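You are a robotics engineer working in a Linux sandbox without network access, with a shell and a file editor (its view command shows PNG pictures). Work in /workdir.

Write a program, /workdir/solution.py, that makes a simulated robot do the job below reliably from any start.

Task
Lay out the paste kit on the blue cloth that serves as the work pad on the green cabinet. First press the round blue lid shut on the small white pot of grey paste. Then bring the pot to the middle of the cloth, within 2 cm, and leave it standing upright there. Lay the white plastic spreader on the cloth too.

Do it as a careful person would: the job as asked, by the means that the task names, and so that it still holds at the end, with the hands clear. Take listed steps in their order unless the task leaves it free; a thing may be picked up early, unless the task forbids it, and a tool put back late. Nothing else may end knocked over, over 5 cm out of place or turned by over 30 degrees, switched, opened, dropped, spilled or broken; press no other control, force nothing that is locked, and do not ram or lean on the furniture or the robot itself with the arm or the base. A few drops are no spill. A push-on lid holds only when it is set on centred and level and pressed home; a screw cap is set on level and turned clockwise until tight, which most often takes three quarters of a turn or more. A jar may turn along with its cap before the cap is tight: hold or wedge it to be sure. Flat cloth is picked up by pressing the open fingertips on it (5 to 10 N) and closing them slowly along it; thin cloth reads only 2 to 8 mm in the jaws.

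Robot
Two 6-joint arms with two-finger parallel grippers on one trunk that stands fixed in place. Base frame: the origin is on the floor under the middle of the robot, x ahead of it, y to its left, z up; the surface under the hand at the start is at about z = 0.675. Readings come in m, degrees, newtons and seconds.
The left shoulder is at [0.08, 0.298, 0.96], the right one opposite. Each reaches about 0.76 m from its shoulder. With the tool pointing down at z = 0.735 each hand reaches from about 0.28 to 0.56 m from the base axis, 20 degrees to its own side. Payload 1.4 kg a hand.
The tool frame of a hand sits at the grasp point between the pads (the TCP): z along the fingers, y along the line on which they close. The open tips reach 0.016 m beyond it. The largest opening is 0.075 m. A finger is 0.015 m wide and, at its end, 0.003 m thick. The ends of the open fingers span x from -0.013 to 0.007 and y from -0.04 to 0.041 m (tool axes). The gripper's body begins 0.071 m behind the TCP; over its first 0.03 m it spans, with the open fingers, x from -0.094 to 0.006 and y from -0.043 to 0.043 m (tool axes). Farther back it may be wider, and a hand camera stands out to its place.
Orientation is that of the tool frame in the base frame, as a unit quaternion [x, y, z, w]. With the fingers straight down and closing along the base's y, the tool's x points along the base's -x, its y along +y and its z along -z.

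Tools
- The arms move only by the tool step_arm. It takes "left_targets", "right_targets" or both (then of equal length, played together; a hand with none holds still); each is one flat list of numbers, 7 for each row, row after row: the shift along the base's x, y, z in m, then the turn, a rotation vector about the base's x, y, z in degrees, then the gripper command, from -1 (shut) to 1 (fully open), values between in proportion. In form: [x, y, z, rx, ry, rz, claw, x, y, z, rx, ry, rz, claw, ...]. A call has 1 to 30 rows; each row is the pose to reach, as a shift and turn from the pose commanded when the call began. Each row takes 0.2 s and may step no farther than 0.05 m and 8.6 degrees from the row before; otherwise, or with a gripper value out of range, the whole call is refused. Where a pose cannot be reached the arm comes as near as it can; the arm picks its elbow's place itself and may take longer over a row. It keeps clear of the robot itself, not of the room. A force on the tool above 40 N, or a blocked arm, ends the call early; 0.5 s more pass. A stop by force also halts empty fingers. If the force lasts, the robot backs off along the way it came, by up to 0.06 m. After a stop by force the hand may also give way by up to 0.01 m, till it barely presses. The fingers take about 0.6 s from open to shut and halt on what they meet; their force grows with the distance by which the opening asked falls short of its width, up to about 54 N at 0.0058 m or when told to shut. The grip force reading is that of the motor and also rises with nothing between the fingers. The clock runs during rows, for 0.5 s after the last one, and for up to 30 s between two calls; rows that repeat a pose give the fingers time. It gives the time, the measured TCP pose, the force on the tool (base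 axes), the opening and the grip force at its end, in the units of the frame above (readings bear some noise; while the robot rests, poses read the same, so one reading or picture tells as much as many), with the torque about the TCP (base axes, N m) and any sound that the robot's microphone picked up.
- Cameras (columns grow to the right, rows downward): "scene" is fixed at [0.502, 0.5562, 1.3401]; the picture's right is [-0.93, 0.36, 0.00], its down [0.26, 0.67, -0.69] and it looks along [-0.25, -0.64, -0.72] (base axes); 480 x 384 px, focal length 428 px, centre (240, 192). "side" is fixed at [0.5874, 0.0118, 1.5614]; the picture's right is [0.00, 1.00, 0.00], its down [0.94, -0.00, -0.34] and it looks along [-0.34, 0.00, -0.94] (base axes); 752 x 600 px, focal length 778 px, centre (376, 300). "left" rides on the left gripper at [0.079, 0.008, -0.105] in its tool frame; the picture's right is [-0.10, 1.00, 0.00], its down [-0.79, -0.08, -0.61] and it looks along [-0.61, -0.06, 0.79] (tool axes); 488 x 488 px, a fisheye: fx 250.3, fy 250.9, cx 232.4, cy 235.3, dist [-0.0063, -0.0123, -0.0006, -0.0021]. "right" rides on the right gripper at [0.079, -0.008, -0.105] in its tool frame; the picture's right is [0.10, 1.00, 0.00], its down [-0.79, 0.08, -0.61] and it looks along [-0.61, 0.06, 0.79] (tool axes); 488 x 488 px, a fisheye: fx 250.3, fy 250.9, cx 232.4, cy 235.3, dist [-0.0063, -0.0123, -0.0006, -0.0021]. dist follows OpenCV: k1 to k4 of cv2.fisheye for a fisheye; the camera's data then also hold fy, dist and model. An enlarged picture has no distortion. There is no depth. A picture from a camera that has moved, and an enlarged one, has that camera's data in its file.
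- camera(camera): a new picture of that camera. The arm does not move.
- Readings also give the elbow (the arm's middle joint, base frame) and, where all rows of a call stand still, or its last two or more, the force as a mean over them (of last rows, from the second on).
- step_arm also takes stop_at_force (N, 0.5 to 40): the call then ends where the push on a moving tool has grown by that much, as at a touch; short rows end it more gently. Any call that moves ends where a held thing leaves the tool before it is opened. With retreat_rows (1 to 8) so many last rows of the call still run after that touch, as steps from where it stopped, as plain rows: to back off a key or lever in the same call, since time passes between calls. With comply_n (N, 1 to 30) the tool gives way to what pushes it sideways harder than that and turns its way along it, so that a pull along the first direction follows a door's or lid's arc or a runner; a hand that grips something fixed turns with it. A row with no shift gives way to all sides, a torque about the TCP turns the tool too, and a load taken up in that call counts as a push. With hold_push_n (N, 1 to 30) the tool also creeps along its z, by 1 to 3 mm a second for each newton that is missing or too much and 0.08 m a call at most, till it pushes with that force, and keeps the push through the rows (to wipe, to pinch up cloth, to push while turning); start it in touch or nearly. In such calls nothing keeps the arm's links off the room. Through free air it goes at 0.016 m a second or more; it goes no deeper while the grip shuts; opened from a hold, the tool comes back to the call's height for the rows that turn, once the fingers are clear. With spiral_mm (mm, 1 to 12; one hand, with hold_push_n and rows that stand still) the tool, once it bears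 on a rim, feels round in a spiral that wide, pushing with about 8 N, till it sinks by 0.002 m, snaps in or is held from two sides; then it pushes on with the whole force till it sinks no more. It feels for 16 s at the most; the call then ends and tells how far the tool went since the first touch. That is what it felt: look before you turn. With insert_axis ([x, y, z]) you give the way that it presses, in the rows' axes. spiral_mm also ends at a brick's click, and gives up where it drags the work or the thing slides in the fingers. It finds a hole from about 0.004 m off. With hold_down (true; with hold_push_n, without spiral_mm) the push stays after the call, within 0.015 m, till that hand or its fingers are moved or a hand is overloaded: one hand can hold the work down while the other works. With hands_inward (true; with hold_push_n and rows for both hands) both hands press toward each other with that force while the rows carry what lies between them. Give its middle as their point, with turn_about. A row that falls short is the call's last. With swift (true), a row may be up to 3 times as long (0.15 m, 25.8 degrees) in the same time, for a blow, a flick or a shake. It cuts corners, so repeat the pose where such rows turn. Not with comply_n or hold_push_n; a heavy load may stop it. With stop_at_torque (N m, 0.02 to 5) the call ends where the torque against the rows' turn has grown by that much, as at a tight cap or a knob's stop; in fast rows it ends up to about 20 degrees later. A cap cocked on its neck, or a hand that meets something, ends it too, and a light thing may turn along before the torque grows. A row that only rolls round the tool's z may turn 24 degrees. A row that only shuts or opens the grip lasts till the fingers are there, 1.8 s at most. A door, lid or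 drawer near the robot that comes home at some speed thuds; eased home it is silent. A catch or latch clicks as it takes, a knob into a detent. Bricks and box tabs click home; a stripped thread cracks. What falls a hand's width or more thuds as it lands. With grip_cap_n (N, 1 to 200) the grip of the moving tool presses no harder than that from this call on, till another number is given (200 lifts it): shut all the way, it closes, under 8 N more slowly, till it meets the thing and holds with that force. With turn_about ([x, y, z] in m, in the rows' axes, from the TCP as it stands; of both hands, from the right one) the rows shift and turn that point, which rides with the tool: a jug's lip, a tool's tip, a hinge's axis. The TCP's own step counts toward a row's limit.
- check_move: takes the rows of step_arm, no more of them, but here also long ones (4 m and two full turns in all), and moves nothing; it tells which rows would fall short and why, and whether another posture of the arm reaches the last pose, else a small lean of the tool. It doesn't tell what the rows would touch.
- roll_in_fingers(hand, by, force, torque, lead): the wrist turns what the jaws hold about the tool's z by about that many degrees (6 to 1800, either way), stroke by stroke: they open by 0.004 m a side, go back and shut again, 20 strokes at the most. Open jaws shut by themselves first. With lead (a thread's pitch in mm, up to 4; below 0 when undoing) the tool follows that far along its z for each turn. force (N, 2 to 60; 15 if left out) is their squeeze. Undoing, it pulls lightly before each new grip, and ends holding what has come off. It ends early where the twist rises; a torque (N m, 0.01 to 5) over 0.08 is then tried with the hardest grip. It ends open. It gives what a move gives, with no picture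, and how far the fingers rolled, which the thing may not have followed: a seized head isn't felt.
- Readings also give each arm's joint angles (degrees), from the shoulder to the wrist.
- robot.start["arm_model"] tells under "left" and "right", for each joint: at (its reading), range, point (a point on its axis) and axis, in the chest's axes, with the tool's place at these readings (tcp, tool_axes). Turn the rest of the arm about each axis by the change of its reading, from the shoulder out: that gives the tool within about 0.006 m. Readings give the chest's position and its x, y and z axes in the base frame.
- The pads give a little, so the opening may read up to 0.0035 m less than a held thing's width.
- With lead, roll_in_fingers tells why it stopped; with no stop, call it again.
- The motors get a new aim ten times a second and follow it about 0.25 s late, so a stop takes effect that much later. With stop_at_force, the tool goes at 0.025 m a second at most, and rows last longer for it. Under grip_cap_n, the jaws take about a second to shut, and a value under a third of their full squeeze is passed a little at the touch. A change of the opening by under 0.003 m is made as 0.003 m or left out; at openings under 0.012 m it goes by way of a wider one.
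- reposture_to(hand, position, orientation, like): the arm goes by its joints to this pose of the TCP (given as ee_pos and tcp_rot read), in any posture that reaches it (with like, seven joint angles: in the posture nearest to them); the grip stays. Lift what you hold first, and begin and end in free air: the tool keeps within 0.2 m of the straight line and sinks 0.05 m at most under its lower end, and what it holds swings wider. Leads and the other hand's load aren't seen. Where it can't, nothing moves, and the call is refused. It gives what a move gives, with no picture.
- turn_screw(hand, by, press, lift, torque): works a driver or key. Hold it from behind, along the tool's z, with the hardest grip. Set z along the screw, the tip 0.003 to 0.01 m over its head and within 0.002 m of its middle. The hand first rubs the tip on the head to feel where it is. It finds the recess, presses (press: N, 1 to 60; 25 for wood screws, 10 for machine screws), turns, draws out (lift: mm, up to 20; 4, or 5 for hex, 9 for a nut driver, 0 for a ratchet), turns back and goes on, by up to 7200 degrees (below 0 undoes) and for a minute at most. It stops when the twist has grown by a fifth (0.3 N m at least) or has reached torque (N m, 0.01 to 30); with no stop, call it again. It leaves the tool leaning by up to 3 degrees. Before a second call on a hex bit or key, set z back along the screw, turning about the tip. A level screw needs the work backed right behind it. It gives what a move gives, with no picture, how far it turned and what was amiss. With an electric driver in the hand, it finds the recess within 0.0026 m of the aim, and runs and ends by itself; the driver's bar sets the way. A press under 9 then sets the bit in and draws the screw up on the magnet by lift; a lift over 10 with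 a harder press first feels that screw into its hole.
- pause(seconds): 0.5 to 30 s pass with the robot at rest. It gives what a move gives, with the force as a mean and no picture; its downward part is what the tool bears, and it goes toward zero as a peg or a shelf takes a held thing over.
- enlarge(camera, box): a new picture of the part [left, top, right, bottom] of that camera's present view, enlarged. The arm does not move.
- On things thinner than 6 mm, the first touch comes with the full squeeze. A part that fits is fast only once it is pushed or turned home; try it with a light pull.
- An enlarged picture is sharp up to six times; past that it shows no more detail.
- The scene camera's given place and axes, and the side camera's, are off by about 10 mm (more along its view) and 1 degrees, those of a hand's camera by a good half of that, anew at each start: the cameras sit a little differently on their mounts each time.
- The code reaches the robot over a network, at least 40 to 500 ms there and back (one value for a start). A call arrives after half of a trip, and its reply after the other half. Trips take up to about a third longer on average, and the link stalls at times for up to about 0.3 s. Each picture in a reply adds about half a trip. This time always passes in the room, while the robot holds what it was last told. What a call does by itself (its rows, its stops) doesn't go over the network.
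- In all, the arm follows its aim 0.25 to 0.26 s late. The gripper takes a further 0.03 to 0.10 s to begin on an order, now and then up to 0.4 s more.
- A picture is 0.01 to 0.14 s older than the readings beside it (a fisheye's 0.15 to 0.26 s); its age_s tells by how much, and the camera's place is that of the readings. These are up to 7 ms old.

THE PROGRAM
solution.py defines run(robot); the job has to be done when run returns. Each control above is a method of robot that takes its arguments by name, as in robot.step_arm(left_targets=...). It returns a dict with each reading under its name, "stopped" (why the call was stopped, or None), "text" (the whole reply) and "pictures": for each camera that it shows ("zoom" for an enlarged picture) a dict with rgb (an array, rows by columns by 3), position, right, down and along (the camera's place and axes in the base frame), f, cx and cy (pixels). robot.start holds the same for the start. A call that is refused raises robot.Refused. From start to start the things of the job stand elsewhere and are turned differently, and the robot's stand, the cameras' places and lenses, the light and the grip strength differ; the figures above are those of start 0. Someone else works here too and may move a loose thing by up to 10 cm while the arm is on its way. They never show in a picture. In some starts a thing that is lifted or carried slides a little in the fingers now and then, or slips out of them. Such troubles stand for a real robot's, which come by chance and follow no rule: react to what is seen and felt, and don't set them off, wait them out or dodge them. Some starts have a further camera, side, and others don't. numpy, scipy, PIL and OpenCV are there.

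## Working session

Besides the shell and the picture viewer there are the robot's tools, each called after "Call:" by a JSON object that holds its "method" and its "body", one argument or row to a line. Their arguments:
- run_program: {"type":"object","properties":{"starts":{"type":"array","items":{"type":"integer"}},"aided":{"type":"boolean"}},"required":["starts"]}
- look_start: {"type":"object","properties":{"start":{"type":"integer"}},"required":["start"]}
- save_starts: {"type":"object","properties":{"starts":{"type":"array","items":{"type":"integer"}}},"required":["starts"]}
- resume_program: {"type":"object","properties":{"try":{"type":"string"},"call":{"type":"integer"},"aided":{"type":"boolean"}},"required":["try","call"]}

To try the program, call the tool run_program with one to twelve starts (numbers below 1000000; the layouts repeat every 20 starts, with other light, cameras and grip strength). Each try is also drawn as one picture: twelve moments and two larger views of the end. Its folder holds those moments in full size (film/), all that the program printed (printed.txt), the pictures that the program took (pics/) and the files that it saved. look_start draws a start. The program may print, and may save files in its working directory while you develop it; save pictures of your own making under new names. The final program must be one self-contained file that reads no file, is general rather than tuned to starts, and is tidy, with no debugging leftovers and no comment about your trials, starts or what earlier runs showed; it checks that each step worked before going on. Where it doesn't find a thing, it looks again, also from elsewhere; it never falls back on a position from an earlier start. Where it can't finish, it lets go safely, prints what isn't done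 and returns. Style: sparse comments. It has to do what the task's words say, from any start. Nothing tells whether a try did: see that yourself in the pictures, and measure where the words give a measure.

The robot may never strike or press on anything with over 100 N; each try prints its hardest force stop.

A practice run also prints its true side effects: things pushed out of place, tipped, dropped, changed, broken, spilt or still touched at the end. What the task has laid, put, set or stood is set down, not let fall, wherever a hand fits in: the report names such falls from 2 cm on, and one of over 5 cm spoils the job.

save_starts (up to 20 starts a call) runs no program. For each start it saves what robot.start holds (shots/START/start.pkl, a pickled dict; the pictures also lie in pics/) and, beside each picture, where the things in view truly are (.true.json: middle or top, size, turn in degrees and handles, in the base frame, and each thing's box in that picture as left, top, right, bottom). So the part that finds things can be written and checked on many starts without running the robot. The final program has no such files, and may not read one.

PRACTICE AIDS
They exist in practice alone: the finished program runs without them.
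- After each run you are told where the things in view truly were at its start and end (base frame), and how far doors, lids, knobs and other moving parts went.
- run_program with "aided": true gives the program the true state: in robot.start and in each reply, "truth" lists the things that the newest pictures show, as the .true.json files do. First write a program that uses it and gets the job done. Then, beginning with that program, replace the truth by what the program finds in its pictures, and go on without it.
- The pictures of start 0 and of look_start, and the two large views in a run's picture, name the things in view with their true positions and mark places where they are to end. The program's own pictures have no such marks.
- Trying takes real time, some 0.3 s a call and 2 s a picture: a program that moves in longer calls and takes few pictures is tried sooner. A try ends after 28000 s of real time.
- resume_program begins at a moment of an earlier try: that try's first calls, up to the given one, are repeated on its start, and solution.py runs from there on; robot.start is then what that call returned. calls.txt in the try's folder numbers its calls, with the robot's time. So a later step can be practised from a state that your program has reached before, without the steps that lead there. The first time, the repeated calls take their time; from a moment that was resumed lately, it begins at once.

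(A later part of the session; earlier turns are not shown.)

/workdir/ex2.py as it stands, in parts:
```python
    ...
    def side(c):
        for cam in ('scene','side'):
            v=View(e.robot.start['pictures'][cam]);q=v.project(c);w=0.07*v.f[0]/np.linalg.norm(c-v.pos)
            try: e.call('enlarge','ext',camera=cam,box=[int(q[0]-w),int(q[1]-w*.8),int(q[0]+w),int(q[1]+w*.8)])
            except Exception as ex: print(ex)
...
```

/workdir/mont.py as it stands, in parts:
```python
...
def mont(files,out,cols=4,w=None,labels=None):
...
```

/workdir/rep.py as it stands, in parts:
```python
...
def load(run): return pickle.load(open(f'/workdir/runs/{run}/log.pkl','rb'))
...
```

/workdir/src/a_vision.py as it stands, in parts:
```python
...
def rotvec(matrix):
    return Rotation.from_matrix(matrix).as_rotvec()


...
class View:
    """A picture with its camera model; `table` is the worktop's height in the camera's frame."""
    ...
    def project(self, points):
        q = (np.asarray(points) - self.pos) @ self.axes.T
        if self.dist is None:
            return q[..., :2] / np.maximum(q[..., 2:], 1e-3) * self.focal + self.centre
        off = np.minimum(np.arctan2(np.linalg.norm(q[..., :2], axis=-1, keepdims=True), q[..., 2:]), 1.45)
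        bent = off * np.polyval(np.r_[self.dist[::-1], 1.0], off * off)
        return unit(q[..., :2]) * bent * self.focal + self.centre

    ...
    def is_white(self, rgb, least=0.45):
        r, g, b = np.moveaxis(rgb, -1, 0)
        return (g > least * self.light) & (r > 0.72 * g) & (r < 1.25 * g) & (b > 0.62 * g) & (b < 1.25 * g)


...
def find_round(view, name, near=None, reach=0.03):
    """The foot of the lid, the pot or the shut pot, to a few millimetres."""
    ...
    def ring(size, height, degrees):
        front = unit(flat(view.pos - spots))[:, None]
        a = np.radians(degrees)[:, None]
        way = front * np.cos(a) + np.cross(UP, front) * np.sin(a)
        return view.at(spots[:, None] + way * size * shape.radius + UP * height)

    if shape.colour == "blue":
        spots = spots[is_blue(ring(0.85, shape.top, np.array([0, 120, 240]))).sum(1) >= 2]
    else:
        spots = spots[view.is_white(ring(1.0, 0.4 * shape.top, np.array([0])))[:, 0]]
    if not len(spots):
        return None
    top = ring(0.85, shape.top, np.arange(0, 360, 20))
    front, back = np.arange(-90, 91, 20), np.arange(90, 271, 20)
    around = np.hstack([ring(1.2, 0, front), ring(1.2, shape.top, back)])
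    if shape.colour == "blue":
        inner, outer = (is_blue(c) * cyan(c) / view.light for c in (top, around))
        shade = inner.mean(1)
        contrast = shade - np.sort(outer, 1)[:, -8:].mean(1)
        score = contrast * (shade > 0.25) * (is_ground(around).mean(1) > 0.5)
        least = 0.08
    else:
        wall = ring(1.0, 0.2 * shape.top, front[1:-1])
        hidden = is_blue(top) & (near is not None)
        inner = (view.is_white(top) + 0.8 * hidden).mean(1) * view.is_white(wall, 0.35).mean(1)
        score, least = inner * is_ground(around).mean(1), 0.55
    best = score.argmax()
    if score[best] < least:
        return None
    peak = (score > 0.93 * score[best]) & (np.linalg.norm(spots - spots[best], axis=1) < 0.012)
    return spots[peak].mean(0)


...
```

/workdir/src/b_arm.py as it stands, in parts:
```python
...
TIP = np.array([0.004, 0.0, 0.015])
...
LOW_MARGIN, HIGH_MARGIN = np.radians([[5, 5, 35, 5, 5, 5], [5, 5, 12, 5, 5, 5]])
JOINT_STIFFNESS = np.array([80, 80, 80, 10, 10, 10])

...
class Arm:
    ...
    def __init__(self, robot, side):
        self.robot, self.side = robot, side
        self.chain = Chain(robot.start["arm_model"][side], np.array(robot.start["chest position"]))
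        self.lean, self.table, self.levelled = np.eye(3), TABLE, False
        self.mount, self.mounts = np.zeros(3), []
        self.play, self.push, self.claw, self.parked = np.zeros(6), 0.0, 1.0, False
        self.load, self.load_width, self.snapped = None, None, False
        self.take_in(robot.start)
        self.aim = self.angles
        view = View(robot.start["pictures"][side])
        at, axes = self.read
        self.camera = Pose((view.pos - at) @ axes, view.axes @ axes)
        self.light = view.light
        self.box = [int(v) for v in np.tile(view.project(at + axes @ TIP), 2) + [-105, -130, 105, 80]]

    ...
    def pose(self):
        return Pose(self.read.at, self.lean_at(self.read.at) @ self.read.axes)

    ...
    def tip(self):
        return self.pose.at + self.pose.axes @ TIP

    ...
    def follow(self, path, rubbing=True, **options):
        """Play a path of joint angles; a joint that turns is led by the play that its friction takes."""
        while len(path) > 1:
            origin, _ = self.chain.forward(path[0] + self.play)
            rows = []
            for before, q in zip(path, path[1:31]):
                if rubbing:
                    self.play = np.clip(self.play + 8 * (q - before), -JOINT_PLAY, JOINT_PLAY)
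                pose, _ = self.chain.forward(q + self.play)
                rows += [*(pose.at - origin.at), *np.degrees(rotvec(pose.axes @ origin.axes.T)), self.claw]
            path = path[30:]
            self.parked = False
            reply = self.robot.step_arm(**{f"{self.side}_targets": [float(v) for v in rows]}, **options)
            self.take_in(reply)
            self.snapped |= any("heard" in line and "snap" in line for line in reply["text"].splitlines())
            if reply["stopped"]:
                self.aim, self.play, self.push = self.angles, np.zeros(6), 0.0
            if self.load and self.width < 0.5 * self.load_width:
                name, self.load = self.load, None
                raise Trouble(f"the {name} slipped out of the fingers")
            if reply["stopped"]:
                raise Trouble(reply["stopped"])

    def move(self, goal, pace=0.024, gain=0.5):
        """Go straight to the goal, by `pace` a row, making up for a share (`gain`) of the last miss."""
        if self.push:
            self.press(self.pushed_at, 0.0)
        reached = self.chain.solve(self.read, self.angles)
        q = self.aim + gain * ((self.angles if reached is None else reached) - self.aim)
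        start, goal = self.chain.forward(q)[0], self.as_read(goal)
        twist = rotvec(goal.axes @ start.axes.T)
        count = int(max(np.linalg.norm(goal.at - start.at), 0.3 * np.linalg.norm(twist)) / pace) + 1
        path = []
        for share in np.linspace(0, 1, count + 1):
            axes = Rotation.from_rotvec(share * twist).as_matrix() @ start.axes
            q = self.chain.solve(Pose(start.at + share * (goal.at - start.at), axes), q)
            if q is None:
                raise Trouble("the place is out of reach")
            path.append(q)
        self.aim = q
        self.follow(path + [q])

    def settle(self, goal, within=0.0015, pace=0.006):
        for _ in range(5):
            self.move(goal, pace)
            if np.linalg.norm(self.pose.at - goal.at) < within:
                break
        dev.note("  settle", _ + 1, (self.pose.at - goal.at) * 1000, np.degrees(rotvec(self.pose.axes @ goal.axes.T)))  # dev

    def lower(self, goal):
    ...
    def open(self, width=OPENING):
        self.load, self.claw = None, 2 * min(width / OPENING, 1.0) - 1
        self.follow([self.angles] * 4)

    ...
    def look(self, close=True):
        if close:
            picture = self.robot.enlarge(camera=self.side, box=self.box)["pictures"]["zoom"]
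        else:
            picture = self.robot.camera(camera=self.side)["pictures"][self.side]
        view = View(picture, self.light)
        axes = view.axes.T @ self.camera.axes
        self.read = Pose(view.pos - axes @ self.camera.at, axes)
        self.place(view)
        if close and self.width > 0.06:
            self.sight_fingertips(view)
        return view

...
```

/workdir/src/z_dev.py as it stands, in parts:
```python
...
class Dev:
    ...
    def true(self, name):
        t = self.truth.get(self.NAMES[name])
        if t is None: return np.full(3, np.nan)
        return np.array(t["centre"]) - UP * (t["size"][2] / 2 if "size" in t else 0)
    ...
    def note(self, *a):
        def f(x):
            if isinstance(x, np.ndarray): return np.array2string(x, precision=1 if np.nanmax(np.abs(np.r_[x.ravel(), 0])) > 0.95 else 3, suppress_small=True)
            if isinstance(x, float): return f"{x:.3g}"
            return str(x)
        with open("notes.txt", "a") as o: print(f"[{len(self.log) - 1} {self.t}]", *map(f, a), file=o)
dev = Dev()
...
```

View /workdir/v/m.png

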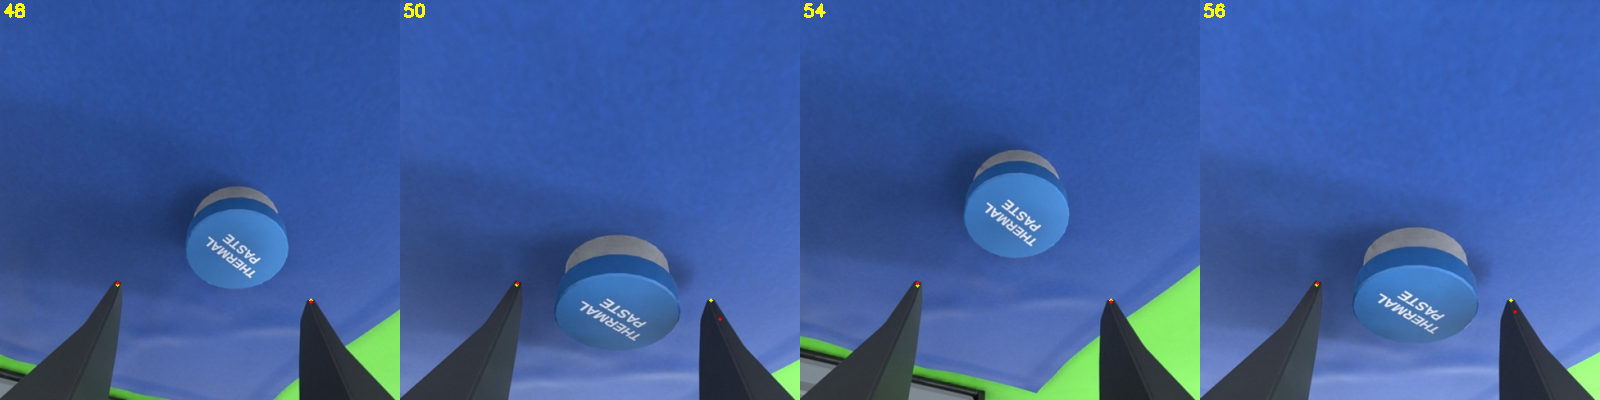

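```bash
cd /workdir && ls shots/0 shots/0/pics 2>/dev/null; python3 - <<'E'
import json,glob,collections
for s in range(20):
    th={}
    for f in glob.glob(f'/workdir/shots/{s}/**/*.true.json',recursive=True):
        d=json.load(open(f))
        L=d if isinstance(d,list) else d.get('things',d)
        for t in L: th[t['name']]=t
    print(s,[ (n[:18],[round(x,2) for x in t.get('centre',t.get('top',[0,0,0]))[:2]]) for n,t in sorted(th.items())], 'side' if glob.glob(f'/workdir/shots/{s}/**/*side.png',recursive=True) else '')
E
```

```text
shots/0:
pics
start.pkl

shots/0/pics:
000_left.json
000_left.png
000_left.true.json
000_right.json
000_right.png
000_right.true.json
000_scene.json
000_scene.png
000_scene.true.json
000_side.json
000_side.png
000_side.true.json
0 [('copper heat sink', [0.64, 0.24]), ('laptop processor', [0.72, -0.09]), ('microfibre cloth', [0.45, -0.06]), ('paste pot lid', [0.44, 0.17]), ('plastic paste spre', [0.35, 0.16]), ('second left small ', [0.71, 0.01]), ('second second smal', [0.71, -0.09]), ('second third small', [0.71, -0.19]), ('thermal paste pot', [0.52, 0.23]), ('third left small p', [0.71, 0.01]), ('third second small', [0.71, -0.09]), ('top left small par', [0.71, 0.01]), ('top second small p', [0.71, -0.09]), ('top third small pa', [0.71, -0.19]), ('wireless card', [0.68, 0.01])] side
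1 [('microfibre cloth', [0.5, -0.11]), ('paste pot lid', [0.49, 0.12]), ('plastic paste spre', [0.36, 0.15]), ('thermal paste pot', [0.55, 0.17]), ('top second small p', [0.77, -0.14])] side
2 [('coin cell', [0.7, -0.17]), ('laptop processor', [0.72, -0.09]), ('microfibre cloth', [0.45, -0.06]), ('paste pot lid', [0.44, 0.17]), ('plastic paste spre', [0.31, 0.26]), ('second left small ', [0.71, 0.01]), ('second second smal', [0.71, -0.09]), ('second third small', [0.71, -0.19]), ('thermal paste pot', [0.48, 0.24]), ('third left small p', [0.71, 0.01]), ('third second small', [0.71, -0.09]), ('top left small par', [0.71, 0.01]), ('top second small p', [0.71, -0.09]), ('wireless card', [0.72, 0.01])] side
3 [('laptop processor', [0.72, -0.09]), ('microfibre cloth', [0.45, -0.06]), ('paste pot lid', [0.44, 0.17]), ('plastic paste spre', [0.35, 0.17]), ('second left small ', [0.71, 0.01]), ('second second smal', [0.71, -0.09]), ('second third small', [0.71, -0.19]), ('thermal paste pot', [0.53, 0.26]), ('third left small p', [0.71, 0.01]), ('third second small', [0.71, -0.09]), ('third third small ', [0.71, -0.19]), ('top left small par', [0.71, 0.01]), ('top second small p', [0.71, -0.09]), ('top third small pa', [0.71, -0.19]), ('wireless card', [0.68, 0.01])] side
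4 [('copper heat sink', [0.73, 0.14]), ('microfibre cloth', [0.55, -0.16]), ('paste pot lid', [0.54, 0.07]), ('plastic paste spre', [0.4, 0.12]), ('thermal paste pot', [0.61, 0.12])] side
5 [('microfibre cloth', [0.45, -0.06]), ('paste pot lid', [0.44, 0.17]), ('plastic paste spre', [0.35, 0.26]), ('second left small ', [0.71, 0.01]), ('second second smal', [0.71, -0.09]), ('thermal paste pot', [0.52, 0.26]), ('top left small par', [0.71, 0.01]), ('top second small p', [0.71, -0.09])] side
6 [('microfibre cloth', [0.55, -0.11]), ('paste pot lid', [0.54, 0.12]), ('plastic paste spre', [0.42, 0.17]), ('thermal paste pot', [0.62, 0.18])] side
7 [('laptop processor', [0.68, -0.14]), ('microfibre cloth', [0.45, -0.11]), ('paste pot lid', [0.44, 0.12]), ('plastic paste spre', [0.31, 0.15]), ('second left small ', [0.71, -0.04]), ('second second smal', [0.71, -0.14]), ('second third small', [0.71, -0.24]), ('thermal paste pot', [0.52, 0.17]), ('third second small', [0.71, -0.14]), ('top left small par', [0.71, -0.04]), ('top second small p', [0.71, -0.14]), ('top third small pa', [0.71, -0.24])] side
8 [('battery charger', [0.75, 0.23]), ('charge button', [0.71, 0.14]), ('copper heat sink', [0.64, 0.19]), ('laptop processor', [0.68, -0.14]), ('microfibre cloth', [0.45, -0.11]), ('paste pot lid', [0.44, 0.12]), ('plastic paste spre', [0.35, 0.16]), ('second left small ', [0.71, -0.04]), ('second second smal', [0.71, -0.14]), ('second third small', [0.71, -0.24]), ('thermal paste pot', [0.48, 0.21]), ('third left small p', [0.71, -0.04]), ('top left small par', [0.71, -0.04]), ('top second small p', [0.71, -0.14]), ('top third small pa', [0.71, -0.24]), ('wireless card', [0.68, -0.04])] side
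9 [('copper heat sink', [0.64, 0.24]), ('laptop processor', [0.68, -0.09]), ('microfibre cloth', [0.45, -0.06]), ('paste pot lid', [0.44, 0.17]), ('plastic paste spre', [0.41, 0.26]), ('second left small ', [0.71, 0.01]), ('second second smal', [0.71, -0.09]), ('second third small', [0.71, -0.19]), ('thermal paste pot', [0.53, 0.21]), ('third left small p', [0.71, 0.01]), ('third second small', [0.71, -0.09]), ('top left small par', [0.71, 0.01]), ('top second small p', [0.71, -0.09]), ('top third small pa', [0.71, -0.19]), ('wireless card', [0.72, 0.01])] side
10 [('microfibre cloth', [0.5, -0.11]), ('paste pot lid', [0.49, 0.12]), ('plastic paste spre', [0.38, 0.11]), ('thermal paste pot', [0.58, 0.17])] side
11 [('laptop processor', [0.77, -0.14]), ('microfibre cloth', [0.5, -0.11]), ('paste pot lid', [0.49, 0.12]), ('plastic paste spre', [0.4, 0.17]), ('second left small ', [0.77, -0.04]), ('second second smal', [0.77, -0.14]), ('second third small', [0.77, -0.24]), ('thermal paste pot', [0.57, 0.16]), ('third left small p', [0.77, -0.04]), ('third second small', [0.77, -0.14]), ('third third small ', [0.77, -0.24]), ('top left small par', [0.77, -0.04]), ('top second small p', [0.77, -0.14]), ('top third small pa', [0.77, -0.24]), ('wireless card', [0.73, -0.04])] side
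12 [('laptop processor', [0.73, -0.14]), ('microfibre cloth', [0.5, -0.11]), ('paste pot lid', [0.49, 0.12]), ('plastic paste spre', [0.4, 0.14]), ('second left small ', [0.77, -0.04]), ('second second smal', [0.77, -0.14]), ('second third small', [0.77, -0.24]), ('thermal paste pot', [0.56, 0.15]), ('third left small p', [0.77, -0.04]), ('third second small', [0.77, -0.14]), ('third third small ', [0.77, -0.24]), ('top left small par', [0.77, -0.04]), ('top second small p', [0.77, -0.14]), ('top third small pa', [0.77, -0.24]), ('wireless card', [0.77, -0.04])] side
13 [('laptop processor', [0.78, -0.14]), ('microfibre cloth', [0.55, -0.11]), ('paste pot lid', [0.54, 0.12]), ('plastic paste spre', [0.47, 0.19]), ('thermal paste pot', [0.62, 0.21]), ('top second small p', [0.81, -0.14])] side
14 [('charge button', [0.71, 0.14]), ('copper heat sink', [0.64, 0.19]), ('laptop processor', [0.72, -0.14]), ('microfibre cloth', [0.45, -0.11]), ('paste pot lid', [0.44, 0.12]), ('plastic paste spre', [0.31, 0.13]), ('second left small ', [0.71, -0.04]), ('second second smal', [0.71, -0.14]), ('thermal paste pot', [0.43, 0.22]), ('third left small p', [0.71, -0.04]), ('third second small', [0.71, -0.14]), ('top left small par', [0.71, -0.04]), ('top second small p', [0.71, -0.14]), ('wireless card', [0.72, -0.04])] side
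15 [('microfibre cloth', [0.5, -0.06]), ('paste pot lid', [0.49, 0.17]), ('plastic paste spre', [0.39, 0.26]), ('thermal paste pot', [0.58, 0.23])] side
16 [('laptop processor', [0.68, -0.14]), ('microfibre cloth', [0.45, -0.11]), ('paste pot lid', [0.44, 0.12]), ('plastic paste spre', [0.4, 0.2]), ('second left small ', [0.71, -0.04]), ('second second smal', [0.71, -0.14]), ('second third small', [0.71, -0.24]), ('thermal paste pot', [0.53, 0.21]), ('third left small p', [0.71, -0.04]), ('third second small', [0.71, -0.14]), ('third third small ', [0.71, -0.24]), ('top left small par', [0.71, -0.04]), ('top second small p', [0.71, -0.14]), ('top third small pa', [0.71, -0.24]), ('wireless card', [0.72, -0.04])] side
17 [('laptop processor', [0.73, -0.14]), ('microfibre cloth', [0.5, -0.11]), ('paste pot lid', [0.49, 0.12]), ('plastic paste spre', [0.37, 0.15]), ('second left small ', [0.77, -0.04]), ('second second smal', [0.77, -0.14]), ('second third small', [0.77, -0.24]), ('thermal paste pot', [0.54, 0.19]), ('third left small p', [0.77, -0.04]), ('third second small', [0.77, -0.14]), ('third third small ', [0.77, -0.24]), ('top left small par', [0.77, -0.04]), ('top second small p', [0.77, -0.14]), ('top third small pa', [0.77, -0.24]), ('wireless card', [0.77, -0.04])] side
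18 [('copper heat sink', [0.69, 0.24]), ('microfibre cloth', [0.5, -0.06]), ('paste pot lid', [0.49, 0.17]), ('plastic paste spre', [0.39, 0.16]), ('thermal paste pot', [0.54, 0.26])] side
19 [('copper heat sink', [0.64, 0.19]), ('laptop processor', [0.68, -0.14]), ('microfibre cloth', [0.45, -0.11]), ('paste pot lid', [0.44, 0.12]), ('plastic paste spre', [0.33, 0.14]), ('second left small ', [0.71, -0.04]), ('second second smal', [0.71, -0.14]), ('second third small', [0.71, -0.24]), ('thermal paste pot', [0.37, 0.2]), ('third left small p', [0.71, -0.04]), ('third second small', [0.71, -0.14]), ('top left small par', [0.71, -0.04]), ('top second small p', [0.71, -0.14]), ('top third small pa', [0.71, -0.24]), ('wireless card', [0.72, -0.04])] side
```

```bash
cd /workdir && cat t5.py mont.py; python3 - <<'E'
import cv2,glob
from mont import mont
ims=[cv2.imread(glob.glob(f'/workdir/shots/{s}/**/*scene.png',recursive=True)[0]) for s in range(20)]
mont(ims,'/workdir/v/m.png',5,384,[str(s) for s in range(20)])
E
```

```text
import sys;sys.path.insert(0,'src')
from a_vision import *
import pickle,json,glob,time
np.set_printoptions(precision=0,suppress=True,linewidth=200)
def truth(s):
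    T={}
    for f in glob.glob(f'shots/{s}/pics/*.true.json'):
        for t in json.load(open(f))['things']: T[t['name']]=t
    return [np.array(T[n]['centre'])[:2] for n in ('paste pot lid','thermal paste pot','plastic paste spreader','microfibre cloth')],T['plastic paste spreader']['yaw']
t0=time.time()
f=lambda a:'   --    ' if a is None else '%4.0f %4.0f'%tuple(a*1000)
for c in sys.argv[1:]:
  for s in range(20):
    d=pickle.load(open(f'shots/{s}/start.pkl','rb'));T,yaw=truth(s)
    v=View(d['pictures'][c])
    l=find_round(v,'lid');p=find_round(v,'pot');sp=find_spreader(v);cl=find_cloth(v)
    e=[None if a is None else a[:2]-t for a,t in zip((l,p,sp and sp.middle,cl and cl.middle),T)]
    print(c,'%2d'%s,'|'.join(f(a) for a in e),'| %3.0f'%((heading(sp.along)-yaw+90)%180-90) if sp else '|  --','%.2f'%cl.weight if cl else '', 'cloth-pot',f(e[3]-e[1]) if e[3] is not None and e[1] is not None else '')
print(time.time()-t0)
import cv2,numpy as np,sys
def mont(files,out,cols=4,w=None,labels=None):
    ims=[cv2.imread(f) if isinstance(f,str) else f for f in files]
    if w: ims=[cv2.resize(i,(w,int(i.shape[0]*w/i.shape[1])),interpolation=cv2.INTER_AREA if w<i.shape[1] else cv2.INTER_CUBIC) for i in ims]
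    H=max(i.shape[0] for i in ims);W=max(i.shape[1] for i in ims)
    rows=(len(ims)+cols-1)//cols
    M=np.zeros((rows*H,cols*W,3),np.uint8)
    for k,i in enumerate(ims):
        r,c=divmod(k,cols);M[r*H:r*H+i.shape[0],c*W:c*W+i.shape[1]]=i
        cv2.putText(M,str(labels[k] if labels else k),(c*W+3,r*H+16),0,0.55,(0,255,255),2)
    cv2.imwrite(out,M)
if __name__=='__main__':
    mont(sys.argv[4:],sys.argv[1],int(sys.argv[2]),int(sys.argv[3]) or None,[f.split('/')[-1][:-4] for f in sys.argv[4:]])
```

View /workdir/v/m.png

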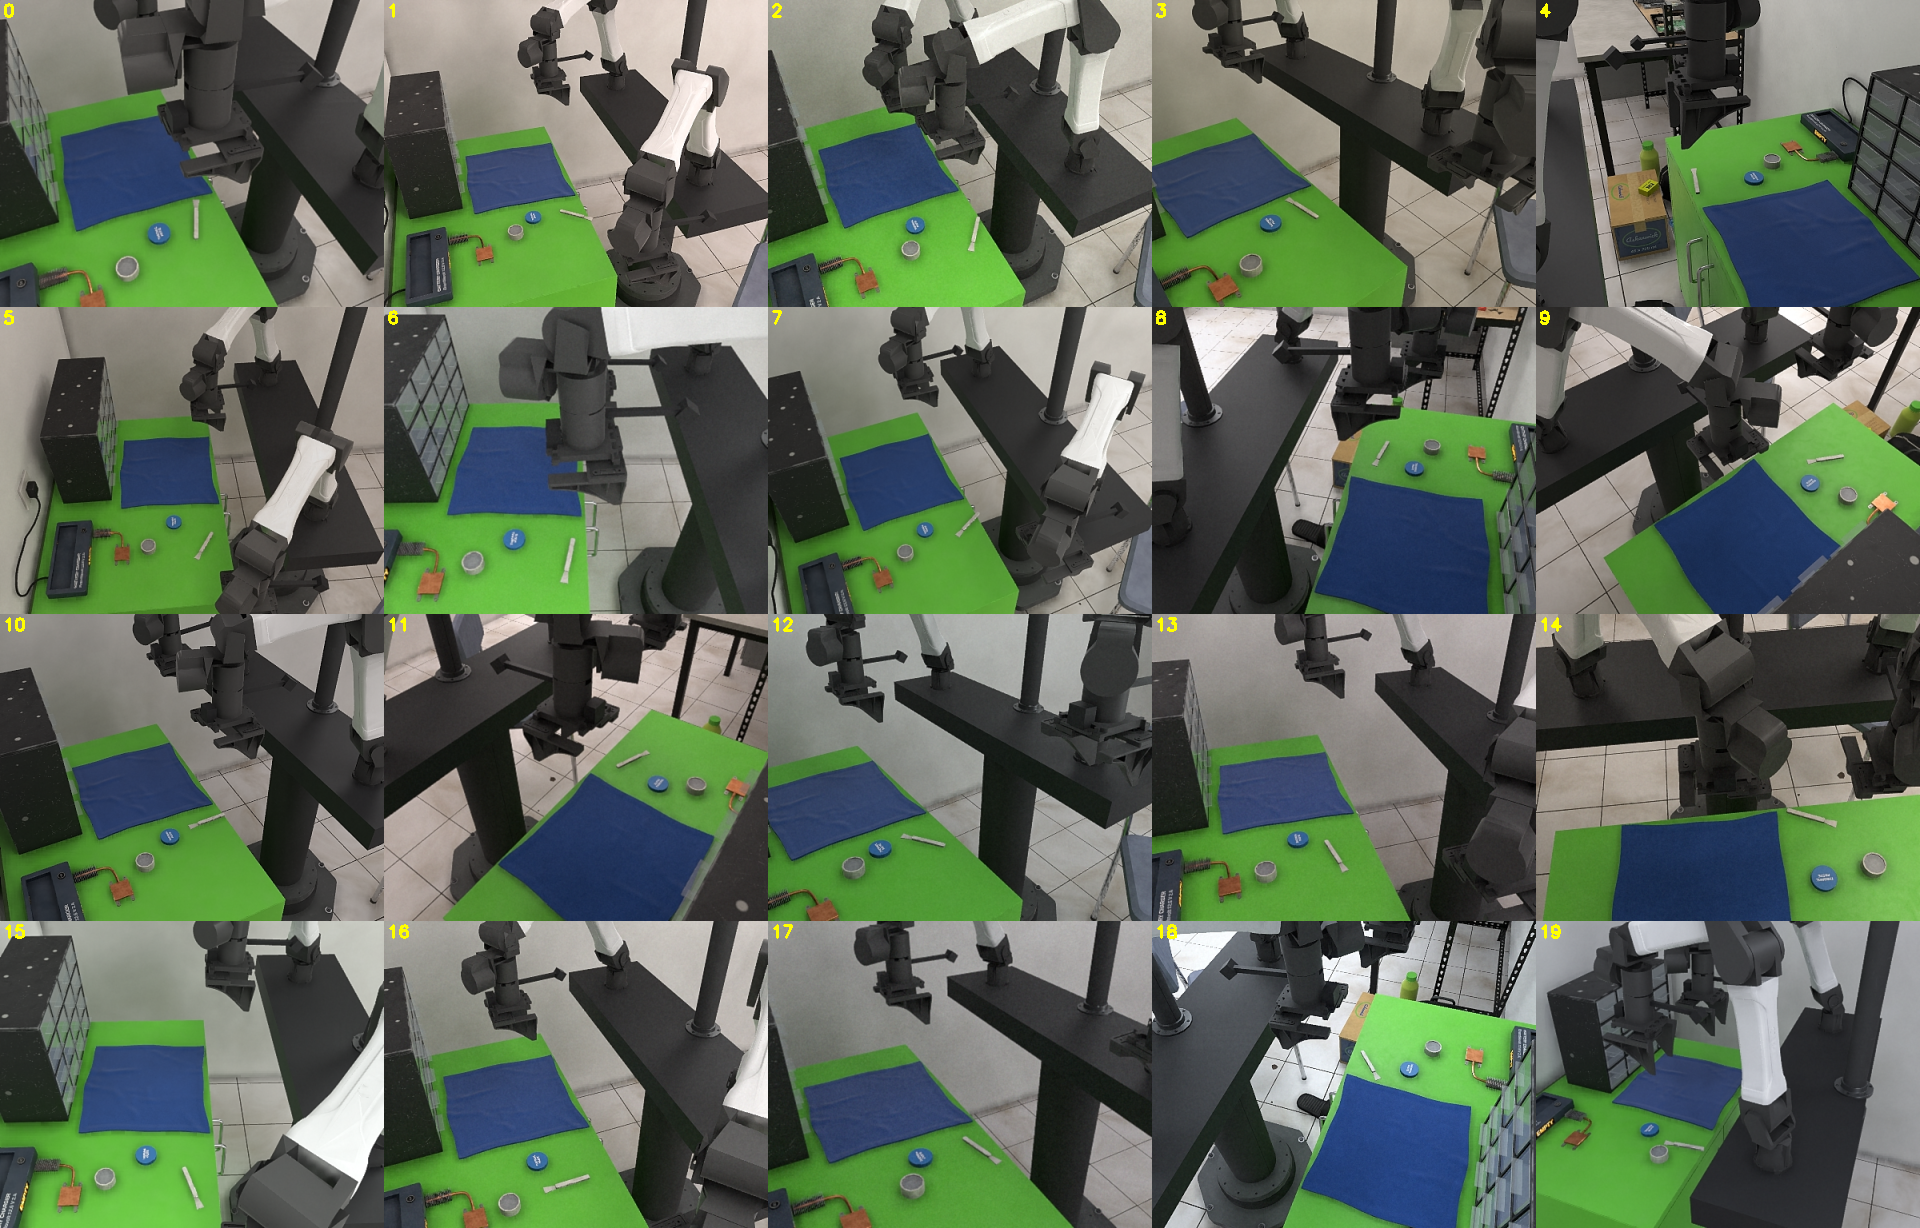

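```bash
cd /workdir && cp -r src src_v1 && python3 - <<'E'
import re
p='src/b_arm.py'; s=open(p).read()
s=s.replace("""JOINT_STIFFNESS =""","""MOST_LEAD = np.radians([1.0, 2.0, 2.0, 2.0, 1.5, 1.5])
JOINT_STIFFNESS =""")
s=s.replace("""        self.play, self.push, self.claw, self.parked = np.zeros(6), 0.0, 1.0, False
""","""        self.play, self.lead = np.zeros(6), np.zeros(6)
        self.push, self.pushed_at = 0.0, TIP
        self.claw, self.parked = 1.0, False
""")
s=s.replace("""self.aim, self.play, self.push = self.angles, np.zeros(6), 0.0""","""self.aim, self.play, self.lead, self.push = self.angles, np.zeros(6), np.zeros(6), 0.0""")
s=s.replace("""        q = self.aim + gain * ((self.angles if reached is None else reached) - self.aim)
""","""        lead = self.lead + gain * (self.aim - (self.angles if reached is None else reached))
        lead = np.clip(lead, -MOST_LEAD, MOST_LEAD)
        q, self.lead = self.aim + self.lead - lead, lead
        dev.note("      lead", self.side, np.degrees(lead))  # dev
""")
s=s.replace("""        for _ in range(5):
            self.move(goal, pace)
            if np.linalg.norm(self.pose.at - goal.at) < within:
                break
        dev.note("  settle", _ + 1, (self.pose.at - goal.at) * 1000, np.degrees(rotvec(self.pose.axes @ goal.axes.T)))  # dev
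""","""        \"\"\"Move, and correct till the hand is there; False if it stays off.\"\"\"
        for _ in range(4):
            self.move(goal, pace)
            dev.note("  settle", _ + 1, (self.pose.at - goal.at) * 1000, np.degrees(rotvec(self.pose.axes @ goal.axes.T)))  # dev
            if np.linalg.norm(self.pose.at - goal.at) < within:
                return True
        return False
""")
s=s.replace("""        if close and self.width > 0.06:
""","""        if close and self.width > 0.06 and self.tip[2] > self.table + 0.03:
""")
open(p,'w').write(s)
E
cat > t7.py <<'E'
import sys;sys.path.insert(0,'src')
from a_vision import *
import pickle,json,glob
from mont import mont
ims=[]
for s in (4,8,9,11,18,14):
    d=pickle.load(open(f'shots/{s}/start.pkl','rb'))
    T={t['name']:t for t in json.load(open(f'shots/{s}/pics/000_scene.true.json'))['things']}
    v=View(d['pictures']['scene']);c=np.array(T['thermal paste pot']['centre'])
    x,y=v.project(c).astype(int)
    im=v.rgb[y-25:y+25,x-25:x+25].astype(np.uint8)
    print(s,v.light,v.rgb[y-12:y+16:2,x].astype(int).tolist())
    ims.append(np.ascontiguousarray(im[...,::-1]))
mont(ims,'v/m.png',6,300)
E
python3 t7.py
```

```text
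4 139.0 [[92, 157, 60], [89, 155, 57], [90, 156, 58], [90, 157, 59], [88, 155, 58], [87, 154, 55], [89, 155, 57], [119, 155, 96], [54, 54, 47], [114, 114, 113], [118, 118, 117], [98, 98, 94], [26, 32, 18], [50, 60, 41]]
8 147.0 [[96, 168, 65], [96, 168, 66], [94, 165, 62], [90, 163, 60], [127, 166, 104], [58, 58, 53], [112, 112, 113], [108, 109, 110], [113, 113, 115], [115, 114, 116], [134, 136, 129], [59, 64, 50], [57, 66, 49], [50, 61, 45]]
9 166.0 [[111, 171, 84], [116, 161, 91], [178, 187, 163], [140, 138, 132], [135, 132, 129], [138, 135, 132], [133, 128, 125], [175, 172, 164], [70, 74, 58], [58, 69, 47], [61, 74, 50], [57, 82, 42], [77, 118, 58], [75, 122, 55]]
11 153.0 [[124, 155, 97], [82, 80, 71], [119, 114, 113], [118, 113, 111], [123, 118, 116], [132, 127, 126], [132, 125, 125], [126, 119, 116], [169, 162, 152], [58, 64, 46], [59, 67, 46], [51, 60, 39], [57, 86, 40], [68, 114, 45]]
18 204.0 [[119, 215, 91], [119, 206, 96], [235, 255, 232], [174, 180, 186], [150, 160, 167], [156, 164, 171], [161, 168, 174], [170, 179, 187], [141, 148, 155], [125, 140, 125], [70, 95, 68], [67, 94, 62], [84, 138, 72], [83, 153, 66]]
14 157.0 [[112, 160, 82], [181, 187, 162], [140, 135, 128], [137, 136, 129], [138, 136, 127], [148, 146, 140], [144, 144, 135], [154, 151, 145], [150, 146, 141], [155, 152, 147], [153, 150, 143], [146, 143, 136], [185, 181, 168], [110, 113, 91]]
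```

View /workdir/v/m.png

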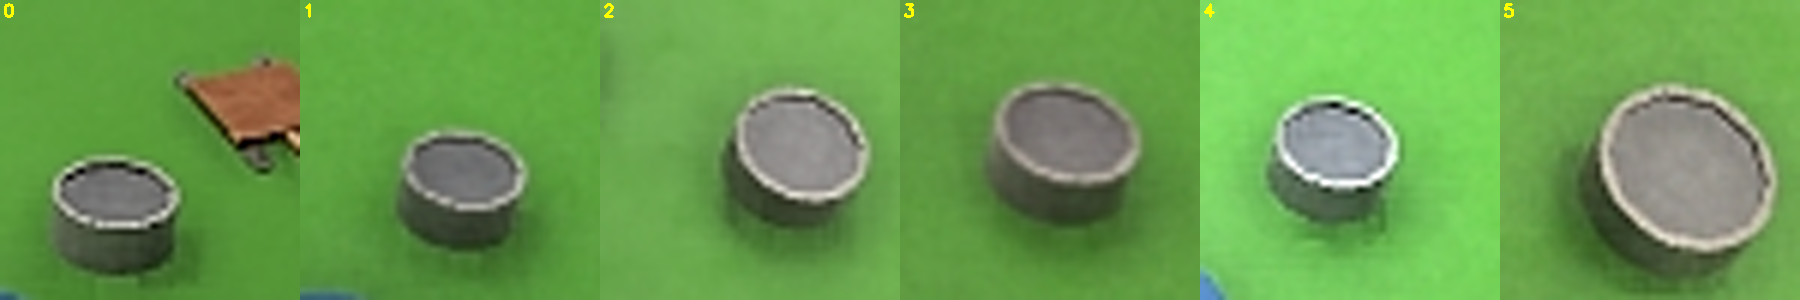

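```bash
cd /workdir && python3 - <<'E'
p='src/a_vision.py'; s=open(p).read()
s=s.replace("""spots[view.is_white(ring(1.0, 0.4 * shape.top, np.array([0])))[:, 0]]""","""spots[view.is_white(ring(1.0, 0.4 * shape.top, np.array([0])), 0.25)[:, 0]]""")
s=s.replace("""        inner = (view.is_white(top) + 0.8 * hidden).mean(1) * view.is_white(wall, 0.35).mean(1)""","""        inner = (view.is_white(top) + 0.8 * hidden).mean(1) * view.is_white(wall, 0.25).mean(1)""")
open(p,'w').write(s)
E
python3 t5.py scene side left right | cut -c1-100
```

```text
scene  0  -13   -2| -14   -7| -14   -2| -16   -7 |   0 0.22 cloth-pot   -2    0
scene  1   -2   15|  -5    9| -10   15|  -2    6 |  -2 0.23 cloth-pot    3   -3
scene  2    9   -5|   5  -12|   8  -11|  11   -6 |   0 0.89 cloth-pot    6    6
scene  3   12   -2|   8   -5|  11   -3|  12   -9 |   1 0.21 cloth-pot    4   -4
scene  4  -28  -28|   --    | -20  -26| -21  -14 |   1 1.00 cloth-pot 
scene  5   -9   17| -10   11|  -8   14| -10   10 |   0 0.26 cloth-pot    0   -1
scene  6    7   -5|   6   -7|   8   -6|   9  -11 |   0 0.22 cloth-pot    3   -4
scene  7   -1    5|  -4    1|  -9    1|   0   -2 |  -4 0.27 cloth-pot    4   -3
scene  8    6  -20|   5  -17|   6  -23|   9  -12 |   1 0.92 cloth-pot    4    6
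scene  9    9   11|   8   14|  11   13|   6   13 |   1 0.24 cloth-pot   -2   -1
scene 10  -26    7| -27    2| -35    7| -33    2 |   0 0.27 cloth-pot   -6    0
scene 11    4   -3|  -0    2|   4   -4|   7    2 |  -2 0.21 cloth-pot    8    1
scene 12    7    3|   5   -3|   8    3|   8   -3 |   1 0.20 cloth-pot    3    0
scene 13   -2    7|  -7    4|  -2    3|   0    3 |  -0 0.26 cloth-pot    7   -1
scene 14   10    2|   7    7|   6   -1|  11   -0 |  -3 0.21 cloth-pot    4   -7
scene 15  -11   22|  -9   14|  -7   21| -16   17 |  -2 0.29 cloth-pot   -7    3
scene 16    3   46|   0   39|   4   43|  -1   45 |  -0 0.27 cloth-pot   -1    6
scene 17  -10    8| -12    5| -10    5| -11    4 |  -2 0.25 cloth-pot    2   -1
scene 18   -6   -7|  -5   -2|  -4   -6|  -5   -1 |  -1 1.00 cloth-pot    0    2
scene 19    2   31|   6   24|   4   27|   8   27 |   2 0.16 cloth-pot    2    3
side  0   -2   -3|  -4    0|  -3   -2|  -6   -3 |   1 0.88 cloth-pot   -2   -3
side  1    8   -1|  10   -4|   1    6|   8   -3 |  -2 1.00 cloth-pot   -2    1
side  2    6   10|  10   17|   5   11|   5   13 |  -1 0.22 cloth-pot   -5   -4
side  3   -1    8|   1   10|  -2    8|  -2    7 |  -0 0.99 cloth-pot   -2   -3
side  4    1   -5|   5   -3|   2   -4|   3   -6 |   1 0.84 cloth-pot   -1   -3
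side  5    0   13|  -3   17|  -3   13|   1   11 |  -0 1.00 cloth-pot    4   -6
side  6    1   -4|   3   -1|   2   -3|   2   -3 |  -0 0.93 cloth-pot   -1   -2
side  7    2  -11|   2   -8|   4  -11|  -1   -6 |  -1 1.00 cloth-pot   -3    2
side  8    2    7|   0   11|   0    8|   0    9 |   0 0.94 cloth-pot    0   -2
side  9    8   11|   7   15|   7   12|   6   12 |   1 1.00 cloth-pot   -0   -3
side 10    3    4|   2    7|   3    6|   2    5 |  -2 1.00 cloth-pot   -0   -2
side 11   -4    0|  -5    3|  -5    2|  -4   -3 |  -1 1.00 cloth-pot    1   -6
side 12    0    6|   2    9|  -1    7|   1    3 |  -0 0.97 cloth-pot   -1   -6
side 13  -10   -4| -10    1| -12   -2|  -9   -6 |  -0 1.00 cloth-pot    1   -7
side 14  -13  -20| -17  -17| -17  -25| -13  -19 |  -2 1.00 cloth-pot    4   -2
side 15    8    0|   4    2|   8   -2|   7    2 |  -1 1.00 cloth-pot    3   -0
side 16    5    3|   6    3|   4    3|   5    2 |  -0 1.00 cloth-pot   -1   -1
side 17    9   -6|  10   -4|   9   -7|  11   -9 |   0 0.98 cloth-pot    1   -5
side 18   -2   -8|  -1   -4|  -1   -9|   1   -9 |   0 1.00 cloth-pot    2   -5
side 19    5    2|   7    6|   6    3|   7    1 |  -1 0.11 cloth-pot   -0   -5
left  0   10    3|  13    7|  11    0|  22   -2 |   2 0.05 cloth-pot    9   -9
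left  1    1   25|   4   18|   6   13|   --     |   2  cloth-pot 
left  2  -18    8| -14    8| -21    4| -13    7 |  -3 0.06 cloth-pot    1   -1
left  3  -27    5| -26    1| -24    5| -25   -1 |  -3 0.01 cloth-pot    1   -2
left  4   -5    0|  -3    0|  -1   -1|   6   -3 |   2 0.04 cloth-pot    9   -3
left  5  -12   26| -12   17|  -7   18|   --     |   1  cloth-pot 
left  6   27  -24|  39  -25|  21  -15|  17  -28 |  -2 0.04 cloth-pot  -22   -3
left  7   14    7|   --    |   2   -1|   --     |   2  cloth-pot 
left  8   -3  -12|   0  -13|  -2  -13|   0  -19 |  -0 0.04 cloth-pot    0   -6
left  9   -1  -10|   1   -7|  -5  -12|  11  -13 |   2 0.05 cloth-pot   11   -6
left 10    0  -12|   5  -12|  -1  -11|   2  -17 |  -1 0.04 cloth-pot   -3   -4
left 11   31   -9|  43  -12|  23   -7|  23  -18 |  -0 0.05 cloth-pot  -20   -6
left 12   51   -2|  53    3|  46   -9|   --     |   4  cloth-pot 
left 13   -1    7|  -1    6|   2    4|   --     |   1  cloth-pot 
left 14   -1   -3|  -5    1|  -5  -17|  21   -7 |   3 0.18 cloth-pot   26   -8
left 15   36   46|   --    |  30   31|  68   47 |   6 0.02 cloth-pot 
left 16   -6   -5|   1  -11|  -3   -5|   --     |  -2  cloth-pot 
left 17   -2   31|   --    |   2   30|   2   34 |  -0 0.02 cloth-pot 
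left 18   -9   13| -11   17|  -5    5|  10   10 |   3 0.06 cloth-pot   22   -7
left 19  -28   10| -18    9| -25   10| -41    6 |  -1 0.19 cloth-pot  -22   -3
right  0  -19   14| -20   23| -19    9|  -1   13 |   5 0.95 cloth-pot   19  -10
right  1    6   24|  15   38|   1   20|  12   20 |   4 0.69 cloth-pot   -2  -18
right  2    5   31|   --    |  -9   35|   2   14 |   1 0.24 cloth-pot 
right  3    0   -1|   --    |   1    1|  -0   -2 |  -2 0.99 cloth-pot 
right  4   38   63|   --    |  30   58|  28   48 |   0 0.22 cloth-pot 
right  5   -4   22|   2   32|  -5   28|  -2   20 |   1 0.20 cloth-pot   -4  -12
right  6    --    |   --    | -22    2| -11    5 |   2 0.22 cloth-pot 
right  7  -12    4| -10   18| -21   -6|   5    9 |   2 0.76 cloth-pot   15   -8
right  8  -15  -11|   --    | -10   -5| -19   -9 |  -1 1.00 cloth-pot 
right  9  -34  -16|   --    | -41  -20| -12   -9 |   6 0.83 cloth-pot 
right 10   38   51|  55   70|  22   41|  24   29 |   2 0.23 cloth-pot  -30  -41
right 11   18   24|  29   28|  15   30|  10   10 |  -2 0.85 cloth-pot  -19  -18
right 12   -8    9|  -4   17|  -8    7|   4   10 |   1 0.81 cloth-pot    8   -6
right 13   25    6|  37   17|  22    5|  20   -3 |   1 0.20 cloth-pot  -17  -20
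right 14  -19  -14|   --    | -19  -19| -10  -16 |   1 0.94 cloth-pot 
right 15    --    |   --    | -33  -23| -21   -5 |   4 0.89 cloth-pot 
right 16   -3   -0|   1    4|  -2    2|  -2    2 |  -3 0.99 cloth-pot   -3   -2
right 17   -3    4|  -5   10|  -6   -1|  12    2 |   3 0.84 cloth-pot   17   -8
right 18    --    |   --    |  -7    4|  -7    3 |  -4 0.24 cloth-pot 
right 19   -6   -6|  -2    0| -13   -2| -10   -3 |  -3 1.00 cloth-pot   -8   -3
68.10576367378235
```

```bash
cd /workdir && python3 - <<'E'
p='src/a_vision.py'; s=open(p).read()
s=s.replace("""    top = ring(0.85, shape.top, np.arange(0, 360, 20))
""","""    top = ring(0.85 if shape.colour == "blue" else 0.65, shape.top, np.arange(0, 360, 20))
""")
open(p,'w').write(s)
E
cat > t8.py <<'E'
import sys;sys.path.insert(0,'src')
from a_vision import *
import pickle,json,glob,time
def truth(s):
    T={}
    for f in glob.glob(f'shots/{s}/pics/*.true.json'):
        for t in json.load(open(f))['things']: T[t['name']]=t
    return np.array(T['thermal paste pot']['centre'])[:2]
f=lambda a:'--' if a is None else '%.0f,%.0f'%tuple(a*1000)
for c in sys.argv[1:]:
  o=[]
  for s in range(20):
    d=pickle.load(open(f'shots/{s}/start.pkl','rb'));T=truth(s)
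    p=find_round(View(d['pictures'][c]),'pot');o.append(f'{s}:'+f(None if p is None else p[:2]-T))
  print(c,' '.join(o))
E
python3 t8.py scene side left right
```

```text
scene 0:-14,-7 1:-4,8 2:4,-13 3:7,-6 4:-28,-22 5:-9,8 6:6,-7 7:-4,1 8:5,-16 9:8,17 10:-28,1 11:-2,6 12:4,-3 13:-7,3 14:4,10 15:-9,13 16:0,36 17:-12,4 18:-7,2 19:7,23
side 0:-5,2 1:10,-6 2:10,17 3:2,10 4:6,0 5:-3,20 6:3,-1 7:2,-6 8:0,11 9:5,18 10:3,9 11:-5,3 12:2,11 13:-10,1 14:-17,-17 15:4,2 16:6,3 17:10,-4 18:-1,-4 19:7,6
left 0:14,6 1:5,16 2:-14,8 3:-24,-1 4:-1,0 5:-9,17 6:39,-25 7:-- 8:2,-13 9:2,-6 10:7,-12 11:43,-12 12:53,3 13:0,5 14:-3,1 15:-- 16:3,-13 17:-- 18:-10,17 19:-17,9
right 0:-19,26 1:15,38 2:14,52 3:5,7 4:-- 5:3,34 6:-- 7:-10,19 8:-11,-9 9:-41,-9 10:55,70 11:29,28 12:-4,21 13:37,17 14:-20,-8 15:-- 16:0,9 17:-4,11 18:-7,2 19:1,3
```

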